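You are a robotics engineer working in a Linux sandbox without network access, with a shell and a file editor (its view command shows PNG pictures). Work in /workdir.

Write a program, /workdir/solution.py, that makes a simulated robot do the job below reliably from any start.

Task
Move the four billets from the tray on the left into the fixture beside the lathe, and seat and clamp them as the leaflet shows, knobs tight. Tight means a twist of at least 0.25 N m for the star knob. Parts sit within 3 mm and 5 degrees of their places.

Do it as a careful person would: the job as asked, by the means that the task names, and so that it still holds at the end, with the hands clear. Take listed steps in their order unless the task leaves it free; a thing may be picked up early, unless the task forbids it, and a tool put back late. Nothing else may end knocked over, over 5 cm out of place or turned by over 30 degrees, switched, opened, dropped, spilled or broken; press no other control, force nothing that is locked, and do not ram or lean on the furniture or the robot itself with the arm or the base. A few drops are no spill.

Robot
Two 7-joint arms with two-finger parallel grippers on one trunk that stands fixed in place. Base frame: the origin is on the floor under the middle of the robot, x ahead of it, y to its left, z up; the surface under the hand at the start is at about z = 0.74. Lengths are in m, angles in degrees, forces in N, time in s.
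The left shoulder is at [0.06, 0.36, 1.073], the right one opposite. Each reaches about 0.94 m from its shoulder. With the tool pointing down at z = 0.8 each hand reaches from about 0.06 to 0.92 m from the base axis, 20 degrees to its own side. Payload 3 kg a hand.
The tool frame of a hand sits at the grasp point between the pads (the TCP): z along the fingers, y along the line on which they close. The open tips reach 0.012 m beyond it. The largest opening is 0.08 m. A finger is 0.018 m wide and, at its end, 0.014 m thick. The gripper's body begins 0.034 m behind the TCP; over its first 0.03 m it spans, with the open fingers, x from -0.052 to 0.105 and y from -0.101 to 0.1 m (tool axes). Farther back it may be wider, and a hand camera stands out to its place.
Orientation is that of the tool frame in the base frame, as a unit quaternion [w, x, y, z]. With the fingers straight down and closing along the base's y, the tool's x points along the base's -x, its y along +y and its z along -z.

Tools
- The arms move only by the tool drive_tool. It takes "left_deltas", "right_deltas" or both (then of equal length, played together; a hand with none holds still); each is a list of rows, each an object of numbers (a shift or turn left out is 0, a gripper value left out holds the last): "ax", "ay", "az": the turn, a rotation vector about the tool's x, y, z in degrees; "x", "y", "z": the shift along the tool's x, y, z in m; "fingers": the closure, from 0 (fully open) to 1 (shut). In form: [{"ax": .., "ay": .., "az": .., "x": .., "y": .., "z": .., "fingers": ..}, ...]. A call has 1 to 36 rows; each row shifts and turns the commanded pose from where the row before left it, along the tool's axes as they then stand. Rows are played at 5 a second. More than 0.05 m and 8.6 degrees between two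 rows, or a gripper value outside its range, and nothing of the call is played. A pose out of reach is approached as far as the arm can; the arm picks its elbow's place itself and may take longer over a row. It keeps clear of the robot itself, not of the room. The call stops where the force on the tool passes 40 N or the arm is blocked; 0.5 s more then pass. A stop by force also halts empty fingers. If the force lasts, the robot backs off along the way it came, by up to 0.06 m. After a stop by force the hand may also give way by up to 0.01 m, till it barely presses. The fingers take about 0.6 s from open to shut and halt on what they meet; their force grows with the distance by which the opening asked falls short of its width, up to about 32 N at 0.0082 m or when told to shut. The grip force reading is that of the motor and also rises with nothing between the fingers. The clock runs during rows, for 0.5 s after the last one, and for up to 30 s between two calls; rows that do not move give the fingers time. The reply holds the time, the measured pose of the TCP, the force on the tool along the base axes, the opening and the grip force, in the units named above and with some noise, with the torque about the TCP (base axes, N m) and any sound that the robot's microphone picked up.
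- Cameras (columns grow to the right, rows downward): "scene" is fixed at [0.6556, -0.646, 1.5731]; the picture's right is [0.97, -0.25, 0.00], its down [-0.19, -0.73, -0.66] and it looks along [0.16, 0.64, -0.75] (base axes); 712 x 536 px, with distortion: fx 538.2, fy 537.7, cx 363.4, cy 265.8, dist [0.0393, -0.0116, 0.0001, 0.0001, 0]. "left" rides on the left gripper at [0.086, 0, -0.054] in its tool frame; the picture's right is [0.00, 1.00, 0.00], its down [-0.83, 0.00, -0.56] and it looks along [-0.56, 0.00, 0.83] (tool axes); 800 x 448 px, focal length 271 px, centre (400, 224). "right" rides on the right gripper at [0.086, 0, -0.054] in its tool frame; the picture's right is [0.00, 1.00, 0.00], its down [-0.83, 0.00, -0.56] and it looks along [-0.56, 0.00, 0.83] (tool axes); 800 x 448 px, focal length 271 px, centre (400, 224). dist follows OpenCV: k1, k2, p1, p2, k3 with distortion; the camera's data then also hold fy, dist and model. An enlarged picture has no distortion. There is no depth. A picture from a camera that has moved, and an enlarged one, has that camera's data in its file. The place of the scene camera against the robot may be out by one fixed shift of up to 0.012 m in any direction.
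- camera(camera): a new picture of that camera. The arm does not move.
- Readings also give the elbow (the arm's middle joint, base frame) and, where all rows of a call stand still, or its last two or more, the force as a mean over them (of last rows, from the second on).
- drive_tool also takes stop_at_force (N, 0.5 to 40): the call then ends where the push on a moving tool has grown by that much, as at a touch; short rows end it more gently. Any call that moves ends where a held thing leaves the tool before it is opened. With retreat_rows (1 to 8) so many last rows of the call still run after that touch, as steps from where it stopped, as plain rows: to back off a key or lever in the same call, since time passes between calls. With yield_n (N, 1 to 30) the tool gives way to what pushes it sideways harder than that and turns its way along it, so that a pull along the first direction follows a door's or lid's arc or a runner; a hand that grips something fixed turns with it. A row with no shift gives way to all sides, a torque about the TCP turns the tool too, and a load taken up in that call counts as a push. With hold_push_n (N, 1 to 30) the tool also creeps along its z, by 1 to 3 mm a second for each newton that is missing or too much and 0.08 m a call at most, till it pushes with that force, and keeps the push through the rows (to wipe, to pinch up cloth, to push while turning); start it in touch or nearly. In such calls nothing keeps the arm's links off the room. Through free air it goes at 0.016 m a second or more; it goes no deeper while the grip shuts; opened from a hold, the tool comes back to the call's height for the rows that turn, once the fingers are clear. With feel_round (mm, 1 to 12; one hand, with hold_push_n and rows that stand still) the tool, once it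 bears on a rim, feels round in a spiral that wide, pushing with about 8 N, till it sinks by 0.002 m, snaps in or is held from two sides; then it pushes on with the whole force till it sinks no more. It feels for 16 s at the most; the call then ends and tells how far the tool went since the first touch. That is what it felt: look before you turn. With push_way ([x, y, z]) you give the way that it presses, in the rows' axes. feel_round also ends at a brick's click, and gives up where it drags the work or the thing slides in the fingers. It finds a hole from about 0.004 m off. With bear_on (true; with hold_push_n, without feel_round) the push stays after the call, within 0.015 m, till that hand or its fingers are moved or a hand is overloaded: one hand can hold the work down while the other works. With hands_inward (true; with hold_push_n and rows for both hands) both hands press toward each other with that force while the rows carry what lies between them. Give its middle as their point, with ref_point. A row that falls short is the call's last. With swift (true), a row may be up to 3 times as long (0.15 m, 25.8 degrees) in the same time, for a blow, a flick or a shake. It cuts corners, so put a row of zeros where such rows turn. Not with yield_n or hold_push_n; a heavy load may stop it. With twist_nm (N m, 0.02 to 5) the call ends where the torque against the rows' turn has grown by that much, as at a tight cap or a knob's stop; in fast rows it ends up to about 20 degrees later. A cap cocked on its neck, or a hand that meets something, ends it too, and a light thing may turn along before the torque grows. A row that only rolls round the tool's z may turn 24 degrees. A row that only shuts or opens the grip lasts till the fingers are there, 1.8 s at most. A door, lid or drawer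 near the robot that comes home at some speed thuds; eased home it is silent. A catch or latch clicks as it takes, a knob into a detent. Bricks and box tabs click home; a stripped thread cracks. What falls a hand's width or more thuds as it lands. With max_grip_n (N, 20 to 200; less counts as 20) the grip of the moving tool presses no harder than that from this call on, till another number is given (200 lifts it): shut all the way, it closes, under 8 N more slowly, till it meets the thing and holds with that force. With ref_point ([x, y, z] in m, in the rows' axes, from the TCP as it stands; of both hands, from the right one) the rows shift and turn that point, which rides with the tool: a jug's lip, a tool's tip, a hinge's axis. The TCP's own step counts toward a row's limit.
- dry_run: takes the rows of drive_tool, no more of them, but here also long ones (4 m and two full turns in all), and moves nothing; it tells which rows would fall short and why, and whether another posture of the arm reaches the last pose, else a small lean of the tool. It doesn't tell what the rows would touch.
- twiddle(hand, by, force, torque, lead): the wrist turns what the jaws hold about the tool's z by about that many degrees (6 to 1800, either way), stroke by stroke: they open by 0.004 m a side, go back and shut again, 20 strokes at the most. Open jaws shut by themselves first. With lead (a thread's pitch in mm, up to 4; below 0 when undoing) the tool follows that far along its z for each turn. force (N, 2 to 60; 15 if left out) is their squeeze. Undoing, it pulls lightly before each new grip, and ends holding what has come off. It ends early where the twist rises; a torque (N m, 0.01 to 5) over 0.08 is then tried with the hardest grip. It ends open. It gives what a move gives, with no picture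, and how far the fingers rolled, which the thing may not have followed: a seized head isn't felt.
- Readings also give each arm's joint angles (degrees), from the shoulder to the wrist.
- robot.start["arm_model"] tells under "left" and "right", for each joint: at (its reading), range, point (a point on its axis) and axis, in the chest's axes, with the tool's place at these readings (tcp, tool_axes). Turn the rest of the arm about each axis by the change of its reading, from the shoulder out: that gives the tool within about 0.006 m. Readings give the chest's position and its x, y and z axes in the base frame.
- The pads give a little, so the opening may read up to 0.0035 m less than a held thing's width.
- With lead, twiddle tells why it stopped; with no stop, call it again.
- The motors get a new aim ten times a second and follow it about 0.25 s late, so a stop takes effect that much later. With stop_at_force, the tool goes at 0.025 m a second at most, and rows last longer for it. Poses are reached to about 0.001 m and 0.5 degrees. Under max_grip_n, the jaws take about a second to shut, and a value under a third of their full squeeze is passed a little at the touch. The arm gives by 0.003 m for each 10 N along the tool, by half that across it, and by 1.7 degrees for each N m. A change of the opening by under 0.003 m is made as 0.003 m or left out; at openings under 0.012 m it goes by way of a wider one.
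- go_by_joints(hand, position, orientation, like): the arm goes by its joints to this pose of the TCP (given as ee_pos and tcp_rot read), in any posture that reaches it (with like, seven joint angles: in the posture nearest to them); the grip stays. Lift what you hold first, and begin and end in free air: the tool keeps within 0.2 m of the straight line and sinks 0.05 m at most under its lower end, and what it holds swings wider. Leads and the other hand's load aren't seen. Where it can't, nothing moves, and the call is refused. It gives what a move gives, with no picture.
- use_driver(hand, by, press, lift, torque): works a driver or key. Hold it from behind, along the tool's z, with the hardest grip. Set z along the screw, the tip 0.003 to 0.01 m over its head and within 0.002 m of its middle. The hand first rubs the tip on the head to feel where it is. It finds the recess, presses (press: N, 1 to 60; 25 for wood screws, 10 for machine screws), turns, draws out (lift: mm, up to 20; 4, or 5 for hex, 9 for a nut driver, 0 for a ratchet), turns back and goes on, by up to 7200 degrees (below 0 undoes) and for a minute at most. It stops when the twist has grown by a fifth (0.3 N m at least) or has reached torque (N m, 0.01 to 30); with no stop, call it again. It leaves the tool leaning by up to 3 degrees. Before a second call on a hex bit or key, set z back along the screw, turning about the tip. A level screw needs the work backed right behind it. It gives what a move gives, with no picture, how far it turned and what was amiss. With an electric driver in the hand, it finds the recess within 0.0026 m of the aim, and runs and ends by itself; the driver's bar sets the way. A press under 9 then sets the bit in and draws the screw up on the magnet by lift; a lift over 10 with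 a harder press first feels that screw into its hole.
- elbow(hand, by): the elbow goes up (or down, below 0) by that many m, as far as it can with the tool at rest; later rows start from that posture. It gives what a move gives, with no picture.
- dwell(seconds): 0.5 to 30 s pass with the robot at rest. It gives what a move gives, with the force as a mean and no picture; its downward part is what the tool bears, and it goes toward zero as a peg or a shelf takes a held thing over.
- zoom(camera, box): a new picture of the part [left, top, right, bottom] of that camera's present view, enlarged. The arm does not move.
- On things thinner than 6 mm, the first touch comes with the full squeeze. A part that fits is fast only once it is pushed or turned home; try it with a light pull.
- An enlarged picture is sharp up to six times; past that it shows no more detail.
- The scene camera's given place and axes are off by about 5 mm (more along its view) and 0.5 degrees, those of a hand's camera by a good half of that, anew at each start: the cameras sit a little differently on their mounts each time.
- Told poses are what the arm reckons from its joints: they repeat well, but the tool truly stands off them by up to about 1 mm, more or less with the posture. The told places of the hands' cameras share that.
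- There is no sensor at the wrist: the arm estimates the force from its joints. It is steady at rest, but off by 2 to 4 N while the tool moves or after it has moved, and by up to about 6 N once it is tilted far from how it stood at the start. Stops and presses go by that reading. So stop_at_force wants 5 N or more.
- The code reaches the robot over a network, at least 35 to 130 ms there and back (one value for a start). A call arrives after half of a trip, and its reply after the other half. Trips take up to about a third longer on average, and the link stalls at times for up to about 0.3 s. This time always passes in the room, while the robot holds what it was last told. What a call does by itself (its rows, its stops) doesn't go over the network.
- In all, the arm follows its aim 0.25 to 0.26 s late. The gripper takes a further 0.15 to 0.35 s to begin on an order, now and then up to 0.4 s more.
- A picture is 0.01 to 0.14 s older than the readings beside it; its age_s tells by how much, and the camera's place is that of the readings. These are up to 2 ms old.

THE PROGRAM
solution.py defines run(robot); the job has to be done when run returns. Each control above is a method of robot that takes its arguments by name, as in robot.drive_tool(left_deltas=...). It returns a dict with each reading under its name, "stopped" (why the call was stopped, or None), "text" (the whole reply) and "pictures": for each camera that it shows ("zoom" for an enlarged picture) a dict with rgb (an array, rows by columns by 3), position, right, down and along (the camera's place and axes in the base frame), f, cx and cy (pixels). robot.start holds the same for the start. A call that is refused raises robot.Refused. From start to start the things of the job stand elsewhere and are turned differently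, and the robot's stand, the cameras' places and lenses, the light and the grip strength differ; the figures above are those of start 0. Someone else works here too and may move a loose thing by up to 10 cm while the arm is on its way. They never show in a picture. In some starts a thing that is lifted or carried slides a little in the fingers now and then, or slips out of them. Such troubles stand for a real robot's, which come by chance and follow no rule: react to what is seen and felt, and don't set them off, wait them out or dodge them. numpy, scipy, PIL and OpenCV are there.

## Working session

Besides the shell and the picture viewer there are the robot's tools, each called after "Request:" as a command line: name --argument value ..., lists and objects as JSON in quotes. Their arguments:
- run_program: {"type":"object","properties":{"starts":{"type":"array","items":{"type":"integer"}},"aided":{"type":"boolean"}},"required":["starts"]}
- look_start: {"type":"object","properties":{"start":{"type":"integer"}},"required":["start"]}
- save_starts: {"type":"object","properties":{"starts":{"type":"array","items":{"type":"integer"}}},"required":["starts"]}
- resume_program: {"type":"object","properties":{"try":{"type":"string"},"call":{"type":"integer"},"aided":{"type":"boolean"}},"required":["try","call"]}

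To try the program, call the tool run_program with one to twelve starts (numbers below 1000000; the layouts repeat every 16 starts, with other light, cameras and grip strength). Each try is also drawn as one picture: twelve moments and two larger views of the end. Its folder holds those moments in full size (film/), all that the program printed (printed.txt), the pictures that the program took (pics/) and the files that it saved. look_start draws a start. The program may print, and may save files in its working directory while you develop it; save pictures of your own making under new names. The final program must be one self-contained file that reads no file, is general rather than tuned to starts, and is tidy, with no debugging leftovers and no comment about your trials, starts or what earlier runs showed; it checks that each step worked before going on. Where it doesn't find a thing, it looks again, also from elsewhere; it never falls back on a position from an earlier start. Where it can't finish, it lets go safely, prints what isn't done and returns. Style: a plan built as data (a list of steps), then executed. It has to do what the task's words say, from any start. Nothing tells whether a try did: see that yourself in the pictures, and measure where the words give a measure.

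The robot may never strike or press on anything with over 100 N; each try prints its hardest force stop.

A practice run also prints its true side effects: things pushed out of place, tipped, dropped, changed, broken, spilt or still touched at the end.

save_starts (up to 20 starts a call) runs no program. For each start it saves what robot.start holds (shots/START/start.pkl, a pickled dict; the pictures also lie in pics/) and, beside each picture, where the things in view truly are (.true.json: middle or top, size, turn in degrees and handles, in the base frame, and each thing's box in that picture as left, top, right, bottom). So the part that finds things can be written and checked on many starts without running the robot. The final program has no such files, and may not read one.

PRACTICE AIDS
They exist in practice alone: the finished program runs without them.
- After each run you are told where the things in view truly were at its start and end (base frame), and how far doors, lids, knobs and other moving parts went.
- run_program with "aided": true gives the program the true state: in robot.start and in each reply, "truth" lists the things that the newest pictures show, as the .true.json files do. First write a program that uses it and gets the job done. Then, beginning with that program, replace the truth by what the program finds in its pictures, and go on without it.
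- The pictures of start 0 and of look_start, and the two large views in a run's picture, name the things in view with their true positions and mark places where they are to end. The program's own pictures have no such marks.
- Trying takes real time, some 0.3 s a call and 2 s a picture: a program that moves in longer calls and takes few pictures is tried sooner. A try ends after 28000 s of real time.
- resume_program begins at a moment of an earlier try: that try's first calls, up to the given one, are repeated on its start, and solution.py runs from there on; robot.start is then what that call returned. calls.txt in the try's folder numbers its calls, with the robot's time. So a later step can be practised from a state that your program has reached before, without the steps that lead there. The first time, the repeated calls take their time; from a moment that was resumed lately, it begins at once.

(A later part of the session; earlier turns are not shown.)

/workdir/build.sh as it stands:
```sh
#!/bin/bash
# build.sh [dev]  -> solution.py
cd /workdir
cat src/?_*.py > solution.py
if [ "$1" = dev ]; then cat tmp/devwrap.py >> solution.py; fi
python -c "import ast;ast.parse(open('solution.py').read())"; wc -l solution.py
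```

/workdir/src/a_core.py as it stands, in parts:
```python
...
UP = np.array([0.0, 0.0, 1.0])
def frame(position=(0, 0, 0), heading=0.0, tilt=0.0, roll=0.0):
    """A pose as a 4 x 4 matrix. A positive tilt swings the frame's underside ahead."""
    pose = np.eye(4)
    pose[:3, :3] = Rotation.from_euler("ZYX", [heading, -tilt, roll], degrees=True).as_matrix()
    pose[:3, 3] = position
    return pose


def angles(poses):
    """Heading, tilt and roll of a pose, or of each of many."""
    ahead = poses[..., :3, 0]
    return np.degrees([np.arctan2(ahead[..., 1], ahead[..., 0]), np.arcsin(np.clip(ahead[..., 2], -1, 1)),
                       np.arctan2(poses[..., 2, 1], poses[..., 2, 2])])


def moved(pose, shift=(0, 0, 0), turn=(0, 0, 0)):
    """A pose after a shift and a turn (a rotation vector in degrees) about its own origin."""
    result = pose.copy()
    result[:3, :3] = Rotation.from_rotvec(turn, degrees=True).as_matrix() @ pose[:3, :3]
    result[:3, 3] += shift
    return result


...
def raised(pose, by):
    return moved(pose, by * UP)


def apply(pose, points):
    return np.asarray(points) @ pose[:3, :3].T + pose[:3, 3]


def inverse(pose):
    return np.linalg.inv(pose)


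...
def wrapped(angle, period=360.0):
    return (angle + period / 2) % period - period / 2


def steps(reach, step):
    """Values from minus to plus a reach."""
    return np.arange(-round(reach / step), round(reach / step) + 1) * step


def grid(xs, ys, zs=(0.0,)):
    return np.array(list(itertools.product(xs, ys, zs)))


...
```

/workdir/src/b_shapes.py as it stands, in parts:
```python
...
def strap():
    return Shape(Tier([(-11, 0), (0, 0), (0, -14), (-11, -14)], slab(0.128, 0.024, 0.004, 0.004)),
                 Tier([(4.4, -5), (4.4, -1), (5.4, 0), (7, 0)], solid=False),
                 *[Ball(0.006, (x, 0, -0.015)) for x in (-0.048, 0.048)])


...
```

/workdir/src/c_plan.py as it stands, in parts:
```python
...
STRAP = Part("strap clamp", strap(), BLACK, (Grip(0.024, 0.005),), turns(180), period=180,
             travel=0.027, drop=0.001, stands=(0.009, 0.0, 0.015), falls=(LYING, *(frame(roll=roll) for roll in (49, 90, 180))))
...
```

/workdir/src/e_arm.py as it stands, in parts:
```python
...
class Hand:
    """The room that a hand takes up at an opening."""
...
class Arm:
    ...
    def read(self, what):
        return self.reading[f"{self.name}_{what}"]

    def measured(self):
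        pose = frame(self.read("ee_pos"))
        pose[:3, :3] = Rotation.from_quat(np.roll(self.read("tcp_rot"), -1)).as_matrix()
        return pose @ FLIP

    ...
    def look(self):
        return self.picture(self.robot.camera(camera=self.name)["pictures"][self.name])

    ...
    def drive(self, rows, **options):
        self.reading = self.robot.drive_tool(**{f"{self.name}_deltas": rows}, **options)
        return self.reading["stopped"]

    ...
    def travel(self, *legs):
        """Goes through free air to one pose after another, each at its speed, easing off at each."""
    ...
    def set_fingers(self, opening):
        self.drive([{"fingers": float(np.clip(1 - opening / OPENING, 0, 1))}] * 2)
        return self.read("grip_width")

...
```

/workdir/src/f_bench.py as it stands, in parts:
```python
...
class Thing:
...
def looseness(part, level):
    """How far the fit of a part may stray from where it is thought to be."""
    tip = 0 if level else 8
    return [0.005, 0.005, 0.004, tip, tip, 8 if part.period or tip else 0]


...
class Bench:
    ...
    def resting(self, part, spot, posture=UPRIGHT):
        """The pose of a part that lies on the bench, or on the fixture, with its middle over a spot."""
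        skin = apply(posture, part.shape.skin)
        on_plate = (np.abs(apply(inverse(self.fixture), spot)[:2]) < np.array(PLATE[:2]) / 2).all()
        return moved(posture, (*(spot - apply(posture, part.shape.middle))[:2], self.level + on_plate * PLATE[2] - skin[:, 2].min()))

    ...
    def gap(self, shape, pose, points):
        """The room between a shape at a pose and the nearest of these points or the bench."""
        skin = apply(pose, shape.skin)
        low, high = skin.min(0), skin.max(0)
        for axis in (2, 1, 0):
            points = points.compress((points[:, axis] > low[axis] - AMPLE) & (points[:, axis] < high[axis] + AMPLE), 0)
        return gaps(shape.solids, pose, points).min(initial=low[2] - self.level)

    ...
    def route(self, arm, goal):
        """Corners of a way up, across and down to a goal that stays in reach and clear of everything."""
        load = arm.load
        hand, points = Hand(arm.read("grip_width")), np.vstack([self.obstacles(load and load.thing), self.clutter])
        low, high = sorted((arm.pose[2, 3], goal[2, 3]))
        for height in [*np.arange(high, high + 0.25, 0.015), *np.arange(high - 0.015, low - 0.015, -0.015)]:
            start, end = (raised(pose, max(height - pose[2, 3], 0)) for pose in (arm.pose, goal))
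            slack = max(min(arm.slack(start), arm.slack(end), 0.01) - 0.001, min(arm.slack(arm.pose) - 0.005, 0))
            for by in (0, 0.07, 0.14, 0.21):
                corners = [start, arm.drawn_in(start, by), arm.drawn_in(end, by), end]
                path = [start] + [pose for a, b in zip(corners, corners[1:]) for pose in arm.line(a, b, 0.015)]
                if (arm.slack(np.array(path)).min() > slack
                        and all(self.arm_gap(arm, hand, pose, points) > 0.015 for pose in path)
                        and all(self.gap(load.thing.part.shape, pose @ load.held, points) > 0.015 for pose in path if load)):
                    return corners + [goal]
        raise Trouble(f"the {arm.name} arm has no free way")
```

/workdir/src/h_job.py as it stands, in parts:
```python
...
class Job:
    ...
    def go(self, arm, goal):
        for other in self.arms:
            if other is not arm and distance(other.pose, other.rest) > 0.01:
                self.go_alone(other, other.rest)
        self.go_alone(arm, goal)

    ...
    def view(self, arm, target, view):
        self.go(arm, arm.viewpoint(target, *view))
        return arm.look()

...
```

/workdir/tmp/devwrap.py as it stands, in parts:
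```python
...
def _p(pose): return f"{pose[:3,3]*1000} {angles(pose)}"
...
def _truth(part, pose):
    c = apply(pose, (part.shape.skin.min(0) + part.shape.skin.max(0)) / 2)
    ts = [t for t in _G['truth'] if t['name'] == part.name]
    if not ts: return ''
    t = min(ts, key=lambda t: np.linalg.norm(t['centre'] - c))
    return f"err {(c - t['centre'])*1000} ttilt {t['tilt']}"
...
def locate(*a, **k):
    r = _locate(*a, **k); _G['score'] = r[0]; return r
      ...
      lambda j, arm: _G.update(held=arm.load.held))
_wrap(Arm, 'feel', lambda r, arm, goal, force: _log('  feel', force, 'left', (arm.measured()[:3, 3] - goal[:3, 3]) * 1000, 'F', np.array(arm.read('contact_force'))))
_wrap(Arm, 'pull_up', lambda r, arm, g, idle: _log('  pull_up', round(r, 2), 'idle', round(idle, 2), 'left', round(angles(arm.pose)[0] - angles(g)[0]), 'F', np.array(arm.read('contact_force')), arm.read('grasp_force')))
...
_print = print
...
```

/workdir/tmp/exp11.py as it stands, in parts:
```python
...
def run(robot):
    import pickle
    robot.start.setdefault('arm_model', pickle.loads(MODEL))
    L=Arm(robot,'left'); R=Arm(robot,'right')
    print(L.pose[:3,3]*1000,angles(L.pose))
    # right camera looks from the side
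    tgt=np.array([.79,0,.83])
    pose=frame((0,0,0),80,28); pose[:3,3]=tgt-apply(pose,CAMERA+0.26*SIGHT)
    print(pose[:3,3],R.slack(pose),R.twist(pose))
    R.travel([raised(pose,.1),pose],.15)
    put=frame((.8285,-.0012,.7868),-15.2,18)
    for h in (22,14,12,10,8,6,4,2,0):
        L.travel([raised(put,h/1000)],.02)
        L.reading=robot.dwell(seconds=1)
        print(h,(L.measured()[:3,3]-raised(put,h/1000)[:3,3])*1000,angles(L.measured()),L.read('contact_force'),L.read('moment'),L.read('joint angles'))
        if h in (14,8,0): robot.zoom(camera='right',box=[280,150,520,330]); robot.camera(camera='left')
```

View /workdir/tmp/a.png

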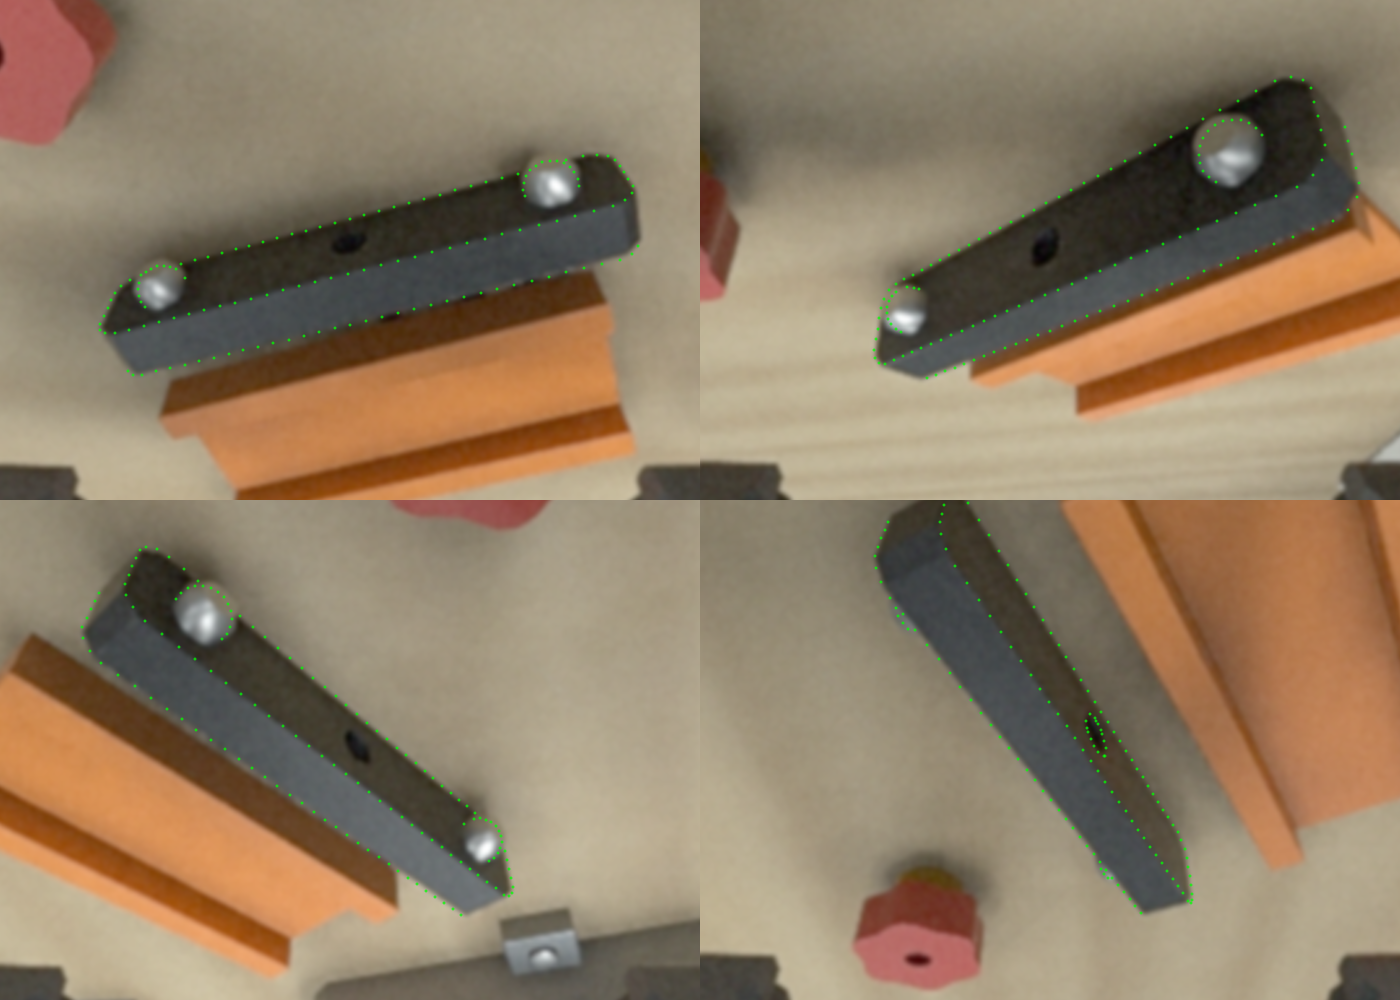

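```bash
cd /workdir; sed -i 's/Ball(0.006, (x, 0, -0.015))/Ball(0.007, (x, 0, -0.014))/' src/b_shapes.py
cat > tmp/x1.py <<'EOF'
def experiment(job):
    R=job.arms[0]; b=job.bench
    b.things=[t for t in b.things if t.part is not STRAP or t.seated]
    at=np.array([0.812,-0.278,0.752])
    th=Thing(STRAP,b.resting(STRAP,at,frame(heading=113.5,roll=90))); b.things.append(th)
    def find(at,h):
        p=job.view(R,at,(0.2,0,0))
        poses=[b.resting(STRAP,at,frame(heading=h+d,roll=r)) for r in (36,-36,90,-90,180) for d in steps(30,6)]
        s,th.pose=locate([p],STRAP.shape,poses,grid(*[steps(.05,.002)]*2),[],looseness(STRAP,False))
        _print('found',round(s,2),_p(th.pose),_truth(STRAP,th.pose))
    def pick(roll,height,opening):
        mid=apply(th.pose,[0,0,-.007]); h,_,r=angles(th.pose)
        if abs(wrapped(h-20))>90: h,r=wrapped(h+180),-r
        g=frame((*mid[:2],b.level+height),h,0,roll*np.sign(r))
        g=moved(g,(mid[2]-g[2,3])*(UP-g[:3,2]/g[2,2]))
        R.set_fingers(opening); job.go(R,moved(g,.05*g[:3,2])); R.travel((g,.03))
        w=R.set_fingers(0); _print('pick roll',roll,'r',round(r),'w',w,'F',R.read('contact_force'),'gap',round(b.gap(Hand(opening),g,np.zeros((0,3))),4))
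        R.travel((raised(g,.06),.06)); job.robot.dwell(seconds=6); R.drive([{}]*2)
        p=R.look(); hand=R.measured(); held=inverse(g)@th.pose
        s,pose=locate([p],STRAP.shape,[hand@frame(roll=k)@held for k in steps(60,4)],grid([0],steps(.006,.001),steps(.006,.001))@hand[:3,:3].T,[],[.002]*3+[4,4,4])
        _print('  held',R.read('grip_width'),round(s,2),'was',_p(held),'is',_p(inverse(hand)@pose),_truth(STRAP,pose))
        return np.sign(r)
    def put(roll,w,extra=.006):
        g=frame((.66,-.29,.8),0,0,roll); g[2,3]+=extra-b.gap(Hand(w+.03),g,np.zeros((0,3)))
        R.travel((raised(R.pose,.03),.08),(raised(g,.05),.15),(g,.05)); _print('put roll',roll,'tcp h',round(g[2,3]-b.level,3),R.read('joint angles'))
        R.set_fingers(w+.03); R.travel((moved(R.pose,.06*R.pose[:3,2]),.06))
        find(np.array([.66,-.29,.752]),0)
    find(at,113)
    s=pick(0,.026,.03); put(-42*s,.014)
    s=pick(20,.018,.042); put(70*s,.024)
    r=abs(angles(th.pose)[2])
    s=pick(0,.026 if 60<r<120 else .014,.042); put(70*s,.014)
    r=abs(angles(th.pose)[2])
    s=pick(0,.026 if 60<r<120 else .014,.042); put(-70,.024)
    raise SystemExit
EOF
python tmp/mkres.py 030_start12 311 tmp/x1.py
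```

```text
1394 solution.py
```

Request:
resume_program --try "030_start12" --call 311 --aided true

```text
start 12: the program ran to its end; ended at 593 s after 22 calls; force stops 0; side effects: none; picture: runs/032_start12/film.png
truly, at the start (base frame, m): black seat bush middle [0.601, 0.166, 0.754], turned -101.0 degrees; long aluminium billet middle [0.71, 0.339, 0.781], turned -88.0 degrees; black seat bush middle [0.804, 0.127, 0.754], turned -86.0 degrees; long aluminium billet middle [0.799, 0.257, 0.781], turned -88.0 degrees; strap clamp middle [0.838, -0.218, 0.759], turned -76.0 degrees; bronze seat bush middle [0.731, 0.112, 0.754], turned -82.0 degrees; short brass billet middle [0.714, 0.254, 0.775], turned -88.0 degrees; bronze seat bush middle [0.885, 0.102, 0.754], turned -117.0 degrees; short brass billet middle [0.796, 0.343, 0.775], turned -88.0 degrees; strap clamp middle [0.855, -0.286, 0.759], turned -76.0 degrees; star knob middle [0.627, -0.174, 0.753], turned -116.0 degrees; star knob middle [0.765, -0.35, 0.753], turned -89.0 degrees; blue billet tray middle [0.755, 0.298, 0.75], turned -88.0 degrees
truly, at the end (base frame, m): black seat bush middle [0.828, 0.0, 0.766], turned -42.0 degrees; long aluminium billet middle [0.829, 0.0, 0.789], turned -88.0 degrees; black seat bush middle [0.732, 0.0, 0.766], turned 5.0 degrees; long aluminium billet middle [0.733, 0.0, 0.789], turned -57.0 degrees; strap clamp middle [0.661, -0.26, 0.75], turned -91.0 degrees; bronze seat bush middle [0.828, -0.1, 0.766], turned -127.0 degrees; short brass billet middle [0.828, -0.1, 0.782], turned -147.0 degrees; bronze seat bush middle [0.732, -0.1, 0.766], turned -117.0 degrees; short brass billet middle [0.732, -0.1, 0.782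], turned 167.0 degrees; strap clamp middle [0.78, 0.0, 0.83], turned -90.0 degrees; star knob middle [0.627, -0.174, 0.753], turned -116.0 degrees; star knob middle [0.765, -0.35, 0.753], turned -89.0 degrees; blue billet tray middle [0.755, 0.298, 0.75], turned -88.0 degrees
found 0.77 [ 822.3 -273.1  749.9] [113.   -0.9  90.1] err [ 0.7  0.7 -2. ] ttilt 90
pick roll 0 r -90 w 0.0139 F [0.4, 0.6, 6.2] gap 0.0152
  held 0.0139 0.7 was [  0.    7.  -15.8] [180.   -0.9  90.1] is [ -1.2   9.9 -15.9] [-180.     1.4   78.4] err [ 2.2  2.8 -2.2] ttilt 90
put roll 42.0 tcp h 0.049 [-15.6, 40.6, 14.7, 108.8, 48.0, 46.5, -42.5]
found 0.83 [ 662.3 -259.5  738. ] [  -1.1    0.  -179.3] err [ 1.3  0.4 -1.5] ttilt 180
Stopping: the right arm fell short
Not done: seat the far left black seat bush; seat the near left black seat bush; seat the far right bronze seat bush; seat the near right bronze seat bush; seat the far left long aluminium billet; seat the near left long aluminium billet; seat the far right short brass billet; seat the near right short brass billet; seat the left strap clamp; seat the right strap clamp; seat the left star knob; tighten the left star knob; seat the right star knob; tighten the right star knob
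calls 22 pics 3 sim 593s real 50s cpu 3s mem 148
```

```bash
cd /workdir; ls; wc -l src/*; cat build.sh
```

```text
build.sh
pics
runs
shots
solution.py
src
start0
tmp
   92 src/a_core.py
  167 src/b_shapes.py
   98 src/c_plan.py
  170 src/d_vision.py
  190 src/e_arm.py
  211 src/f_bench.py
  103 src/g_moves.py
  282 src/h_job.py
 1313 total
#!/bin/bash
# build.sh [dev]  -> solution.py
cd /workdir
cat src/?_*.py > solution.py
if [ "$1" = dev ]; then cat tmp/devwrap.py >> solution.py; fi
python -c "import ast;ast.parse(open('solution.py').read())"; wc -l solution.py
```

```bash
cd /workdir; cat src/a_core.py src/b_shapes.py src/c_plan.py
```

```text
import itertools
from dataclasses import dataclass

import cv2
import numpy as np
from scipy.optimize import least_squares
from scipy.spatial.distance import cdist
from scipy.spatial.transform import Rotation


class Trouble(Exception):
    """An attempt did not work; the scene has to be looked at again."""


# ---------------------------------------------------------------- poses

UP = np.array([0.0, 0.0, 1.0])


def frame(position=(0, 0, 0), heading=0.0, tilt=0.0, roll=0.0):
    """A pose as a 4 x 4 matrix. A positive tilt swings the frame's underside ahead."""
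    pose = np.eye(4)
    pose[:3, :3] = Rotation.from_euler("ZYX", [heading, -tilt, roll], degrees=True).as_matrix()
    pose[:3, 3] = position
    return pose


def angles(poses):
    """Heading, tilt and roll of a pose, or of each of many."""
    ahead = poses[..., :3, 0]
    return np.degrees([np.arctan2(ahead[..., 1], ahead[..., 0]), np.arcsin(np.clip(ahead[..., 2], -1, 1)),
                       np.arctan2(poses[..., 2, 1], poses[..., 2, 2])])


def moved(pose, shift=(0, 0, 0), turn=(0, 0, 0)):
    """A pose after a shift and a turn (a rotation vector in degrees) about its own origin."""
    result = pose.copy()
    result[:3, :3] = Rotation.from_rotvec(turn, degrees=True).as_matrix() @ pose[:3, :3]
    result[:3, 3] += shift
    return result


def turn_of(pose):
    return Rotation.from_matrix(pose[:3, :3]).as_rotvec(degrees=True)


def raised(pose, by):
    return moved(pose, by * UP)


def apply(pose, points):
    return np.asarray(points) @ pose[:3, :3].T + pose[:3, 3]


def inverse(pose):
    return np.linalg.inv(pose)


def unit(vectors):
    return vectors / np.linalg.norm(vectors, axis=-1, keepdims=True)


def distance(a, b):
    return float(np.linalg.norm(a[:3, 3] - b[:3, 3]))


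def lean(pose):
    """Degrees by which a pose is off upright."""
    return float(np.degrees(np.arccos(np.clip(pose[2, 2], -1, 1))))


def bearing(vectors):
    return np.degrees(np.arctan2(vectors[..., 1], vectors[..., 0]))


def wrapped(angle, period=360.0):
    return (angle + period / 2) % period - period / 2


def steps(reach, step):
    """Values from minus to plus a reach."""
    return np.arange(-round(reach / step), round(reach / step) + 1) * step


def grid(xs, ys, zs=(0.0,)):
    return np.array(list(itertools.product(xs, ys, zs)))


def first(pair):
    return pair[0]


# ---------------------------------------------------------------- solids
# A convex solid is given by how far it reaches along each of these directions.

FACETS = unit(np.array([way for way in itertools.product((-1, 0, 1), repeat=3) if any(way)]))


def hull(points):
    return (points @ FACETS.T).max(-2)


def gaps(solids, pose, points):
    """Distance of each point from the nearest of the solids, which stand at a pose."""
    reach = np.float32(FACETS @ pose[:3, :3].T @ (points - pose[:3, 3]).T)
    return (reach - np.float32(solids)[..., None]).max(1).min(0)


def hidden(solids, pose, eye, points):
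    """Which points the solids, standing at a pose, hide from an eye."""
    reach = apply(inverse(pose), np.vstack([eye, points])) @ FACETS.T
    way = reach[0] - reach[1:] + 1e-12
    cut = (solids[:, None] - reach[1:]) / way
    return (np.where(way < 0, cut, 0).max(2) < np.where(way > 0, cut, 1).min(2)).any(0)


# ---------------------------------------------------------------- shapes

def ring(radius, count=36):
    turn = np.arange(count) * 2 * np.pi / count
    return np.c_[np.cos(turn), np.sin(turn), np.zeros(count)] * np.reshape(radius, (-1, 1))


def polygon(corners, spacing):
    """An outline through corners (x, y) that are listed anticlockwise."""
    corners = np.c_[corners, np.zeros(len(corners))]
    return np.vstack([np.linspace(a, b, int(np.linalg.norm(b - a) / spacing) + 1, endpoint=False)
                      for a, b in zip(corners, np.roll(corners, -1, 0))])


def slab(length, width, corner, spacing):
    """The outline of a rectangle with its corners cut off."""
    x, y = length / 2, width / 2
    half = np.array([(x - corner, -y), (x, corner - y), (x, y - corner), (x - corner, y)])
    return polygon(np.vstack([half, -half]), spacing)


class Tier:
    """An outline (or a mere axis), swept along a profile of (outset, height) corners in mm from the top down."""

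    def __init__(self, profile, outline=None, at=(0, 0, 0), solid=True):
        self.axis = np.array(at) if outline is None else None
        outline = (ring(1e-6) if outline is None else outline) + at
        ahead = np.roll(outline, -1, 0)
        along, middle = unit(ahead - outline), (ahead + outline) / 2
        outward = np.cross(along, UP)
        profile = np.array(profile) / 1000
        rims = [middle + outset * outward + height * UP for outset, height in profile]
        faces = [unit(out * UP - rise * outward) for out, rise in np.diff(profile, axis=0)]
        self.creases = np.vstack([np.stack([rim, along, above, below], 1)
                                  for rim, above, below in zip(rims[1:], faces, faces[1:])])
        widest = profile[profile[:, 0] == profile[:, 0].max()]
        self.barrel = (widest[0, 0], widest[0, 1], widest[-1, 1]) if solid and self.axis is not None else None
        self.solid = hull(np.vstack(rims)) if solid else None
        self.skin = np.vstack([np.stack([a + (b - a) * (k + 0.5) / count, face], 1)[::2]
                               for a, b, face in zip(rims, rims[1:], faces)
                               for count in [int(np.linalg.norm(b[0] - a[0]) / 0.008) + 1] for k in range(count)])

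    def edges(self, eye):
        """Points and directions of the creases and outlines that are turned toward an eye."""
        points, along, above, below = self.creases.transpose(1, 0, 2)
        facing = np.maximum(((eye - points) * above).sum(1), ((eye - points) * below).sum(1)) > 0
        points, along = points[facing], along[facing]
        if self.barrel:
            radius, top, bottom = self.barrel
            toward = (eye - self.axis) * [1, 1, 0]
            near = radius / np.linalg.norm(toward)
            if near < 1:
                heights = np.arange(top - 0.001, bottom, -0.002)
                sides = [self.axis + radius * (near * unit(toward) + side * np.cross(UP, unit(toward)))
                         for side in np.sqrt(1 - near ** 2) * np.array([1, -1])]
                lines = np.array([side + height * UP for side in sides for height in heights])
                points, along = np.vstack([points, lines]), np.vstack([along, np.tile(UP, (len(lines), 1))])
        return points, along


class Ball:
    """A sphere that serves as a tier."""

    def __init__(self, radius, at):
        self.radius, self.at = radius, np.array(at)
        self.skin = np.stack([self.at + radius * FACETS, FACETS], 1)
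        self.solid = hull(self.skin[:, 0])

    def edges(self, eye):
        facing = Rotation.align_vectors([eye - self.at], [UP])[0]
        rim = facing.apply(ring(1.0, 24))
        return self.at + self.radius * rim, np.cross(facing.apply(UP), rim)


class Shape:
    """A rigid thing made of tiers; its origin is the middle of its top face. A bore is (radius, top, bottom) in mm."""

    def __init__(self, *tiers, bore=None):
        self.tiers, self.bore = tiers, bore
        self.solids = np.array([tier.solid for tier in tiers if tier.solid is not None])
        self.skin, self.normals = np.vstack([tier.skin for tier in tiers if tier.solid is not None]).transpose(1, 0, 2)
        self.middle = (self.skin.min(0) + self.skin.max(0)) / 2

    def far_rim(self, eye):
        """Points and directions of what an eye sees of the bore's other end."""
        radius, *ends = np.divide(self.bore, 1000)
        near, far = sorted(ends, key=lambda height: abs(height - eye[2]))
        rim = ring(radius) + far * UP
        mouth = rim + (eye - rim) * (near - far) / (eye[2] - far)
        rim = rim[np.linalg.norm(mouth[:, :2], axis=1) < radius - 0.0005]
        return np.stack([rim, np.cross(UP, rim) / radius])

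    def edges(self, pose, eye):
        """Points and directions, in the shape's own frame, of the edges that an eye can see."""
        eye = apply(inverse(pose), eye)
        found = [self.far_rim(eye)] if self.bore else []
        for tier in self.tiers:
            points, along = tier.edges(eye)
            cores = [other.solid - (0.003 if other is tier else 0.0003) for other in self.tiers if other.solid is not None]
            seen = ~hidden(np.array(cores), np.eye(4), eye, points)
            found.append(np.stack([points[seen], along[seen]]))
        return np.concatenate(found, 1)


def hole(radius, at=(0, 0, 0)):
    return Tier([(radius, -1), (radius, 0), (radius + 1, 0)], at=at, solid=False)


def bush(bore):
    return Shape(Tier([(bore, -5), (bore, -1.5), (bore + 1.5, 0), (25, 0), (26, -1), (26, -10), (22, -10)]),
                 Tier([(22, -10), (22, -27), (21, -28), (bore, -28), (bore, -23)]), bore=(bore, -1.5, -28))


def billet(radius, length):
    end = [(7, -5), (7, -1), (8, 0), (radius - 1, 0), (radius, -1)]
    return Shape(Tier(end + [(outset, -length - height) for outset, height in reversed(end)]))


def strap():
    return Shape(Tier([(-11, 0), (0, 0), (0, -14), (-11, -14)], slab(0.128, 0.024, 0.004, 0.004)),
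                 Tier([(4.4, -5), (4.4, -1), (5.4, 0), (7, 0)], solid=False),
                 *[Ball(0.007, (x, 0, -0.014)) for x in (-0.048, 0.048)])


def knob():
    star = ring(0.0185 + 0.0015 * np.sin(np.arange(48) * np.pi / 4), 48)
    return Shape(Tier([(-12, 0), (0, 0), (0, -15), (-6, -15)], star), hole(4.4),
                 Tier([(11, -15), (11, -27), (4.4, -27), (4.4, -22)]))


POCKETS = {"far left": (0.048, 0.05), "near left": (-0.048, 0.05),
           "far right": (0.048, -0.05), "near right": (-0.048, -0.05)}
STUDS = {"left": (0.0, 0.05, 0.083), "right": (0.0, -0.05, 0.0705)}
PLATE = (0.180, 0.210, 0.030)
ARROW = np.array([(-0.086, -0.012), (-0.066, 0.0), (-0.086, 0.012)])
FIXTURE = Shape(
    Tier([(-80, 0), (0, 0), (0, -30)], slab(*PLATE[:2], 0.008, 0.005)),
    Tier([(-1, 0), (0, 0), (1, 0)], polygon(ARROW, 0.002), solid=False),
    *[Tier([(22.3, -5), (22.3, -1), (23.3, 0), (25, 0)], at=(*at, 0), solid=False) for at in POCKETS.values()],
    *[hole(6.5, at) for at in grid((-0.022, 0.022), (-0.092, 0.092))],
    *[Tier([(0, 0), (4, 0), (4, -1000 * at[2])], at=at) for at in STUDS.values()])


# ---------------------------------------------------------------- the parts and the plan

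class Grip:
    """A width between the jaws, and the hand's poses on a part at every tilt about the line on which they close."""

    def __init__(self, width, depth, along=0.0, roll=0, back=0.0):
        self.width, self.depth = width, depth
        self.holds = np.array([frame((along, 0, -depth), roll=roll) @ frame(tilt=tilt) @ frame(back * UP)
                               for tilt in range(-180, 180, 2)])


@dataclass(eq=False)
class Part:
    name: str
    shape: Shape
    colour: tuple  # ranges of hue, saturation and value
    grips: tuple  # the usual one first
    turns: np.ndarray  # those that leave it the same to the jaws
    period: int  # degrees of turn after which it looks the same; 0 if it is round
    travel: float  # from first meeting its place to being seated
    drop: float  # it is let go this far above its seat
    stands: tuple  # how far above the bench it may be, as laid out first
    falls: tuple  # postures in which it may lie after a fall


def turns(spacing):
    return np.array([frame(heading=heading) for heading in range(0, 360, spacing)])


BLACK = ((-180, 180), (0.0, 0.45), (0.0, 0.34))
BRONZE = ((18, 41), (0.45, 1.0), (0.15, 3.0))
BRASS = ((35, 75), (0.43, 1.0), (0.15, 3.0))
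RED = ((-20, 16), (0.4, 1.0), (0.25, 3.0))
PALE = ((-180, 180), (0.0, 0.22), (0.32, 3.0))
WOOD = np.array([0.50, 0.445, 0.335])
BACK = 0.005  # a grip with the fingertips keeps a slanting hand off the bench
UPRIGHT, ASLANT, LYING, INVERTED = (frame(tilt=tilt) for tilt in (0, 78, 90, 180))


def bush_part(name, bore, colour):
    return Part(name, bush(bore), colour, (Grip(0.052, -0.002), Grip(0.052, 0.005, back=BACK), Grip(0.044, 0.023, back=BACK)), turns(15), period=0,
                travel=0.018, drop=0.004, stands=(0.0,), falls=(ASLANT, LYING, INVERTED))


def billet_part(name, radius, length, colour):
    width, middle = radius / 500, length / 2000
    grips = (Grip(width, 0.008), Grip(width, 0.013, back=BACK), Grip(width, middle, back=BACK),
             Grip(2 * middle, middle, roll=90))
    end_for_end = np.vstack([turns(15), frame((0, 0, -2 * middle), tilt=180) @ turns(15)])
    return Part(name, billet(radius, length), colour, grips, end_for_end, period=0,
                travel=0.029, drop=0.001, stands=(0.002,), falls=(LYING, ASLANT))


BLACK_BUSH = bush_part("black seat bush", 18.3, BLACK)
BRONZE_BUSH = bush_part("bronze seat bush", 15.3, BRONZE)
LONG_BILLET = billet_part("long aluminium billet", 18, 75, PALE)
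SHORT_BILLET = billet_part("short brass billet", 15, 62, BRASS)
STRAP = Part("strap clamp", strap(), BLACK, (Grip(0.024, 0.005),), turns(180), period=180,
             travel=0.027, drop=0.001, stands=(0.009, 0.0, 0.015), falls=(LYING, *(frame(roll=roll) for roll in (49, 90, 180))))
KNOB = Part("star knob", knob(), RED, (Grip(0.038, 0.006), Grip(0.038, 0.0075, back=BACK), Grip(0.022, 0.025, back=BACK)), turns(30), period=60,
            travel=0.0055, drop=0.0, stands=(0.0,), falls=(LYING, LYING @ frame(heading=30), INVERTED))
PARTS = (KNOB, BRONZE_BUSH, BLACK_BUSH, SHORT_BILLET, LONG_BILLET, STRAP)


@dataclass
class Step:
    action: str
    part: Part
    place: str
    height: float  # of the part's top face above the fixture's plate, once the step is done

    def __str__(self):
        return f"{self.action} the {self.place} {self.part.name}"

    def seat(self, fixture):
        return fixture @ frame((*{**POCKETS, **STUDS}[self.place][:2], self.height))


PLAN = [
    Step("seat", BLACK_BUSH, "far left", 0.010),
    Step("seat", BLACK_BUSH, "near left", 0.010),
    Step("seat", BRONZE_BUSH, "far right", 0.010),
    Step("seat", BRONZE_BUSH, "near right", 0.010),
    Step("seat", LONG_BILLET, "far left", 0.056),
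    Step("seat", LONG_BILLET, "near left", 0.056),
    Step("seat", SHORT_BILLET, "far right", 0.043),
    Step("seat", SHORT_BILLET, "near right", 0.043),
    Step("seat", STRAP, "left", 0.0705),
    Step("seat", STRAP, "right", 0.0575),
    Step("seat", KNOB, "left", 0.1045),
    Step("tighten", KNOB, "left", 0.0975),
    Step("seat", KNOB, "right", 0.092),
    Step("tighten", KNOB, "right", 0.0845),
]
STROKES, STROKE, STROKE_LEAD, STROKE_TILT = 30, 120, 0.0005, 12  # by which a knob is run down its stud
SURE_TWIST, AMPLE_TWIST = 0.42, 0.6  # N m; they exceed the 0.25 that counts as tight by more than a reading errs
```

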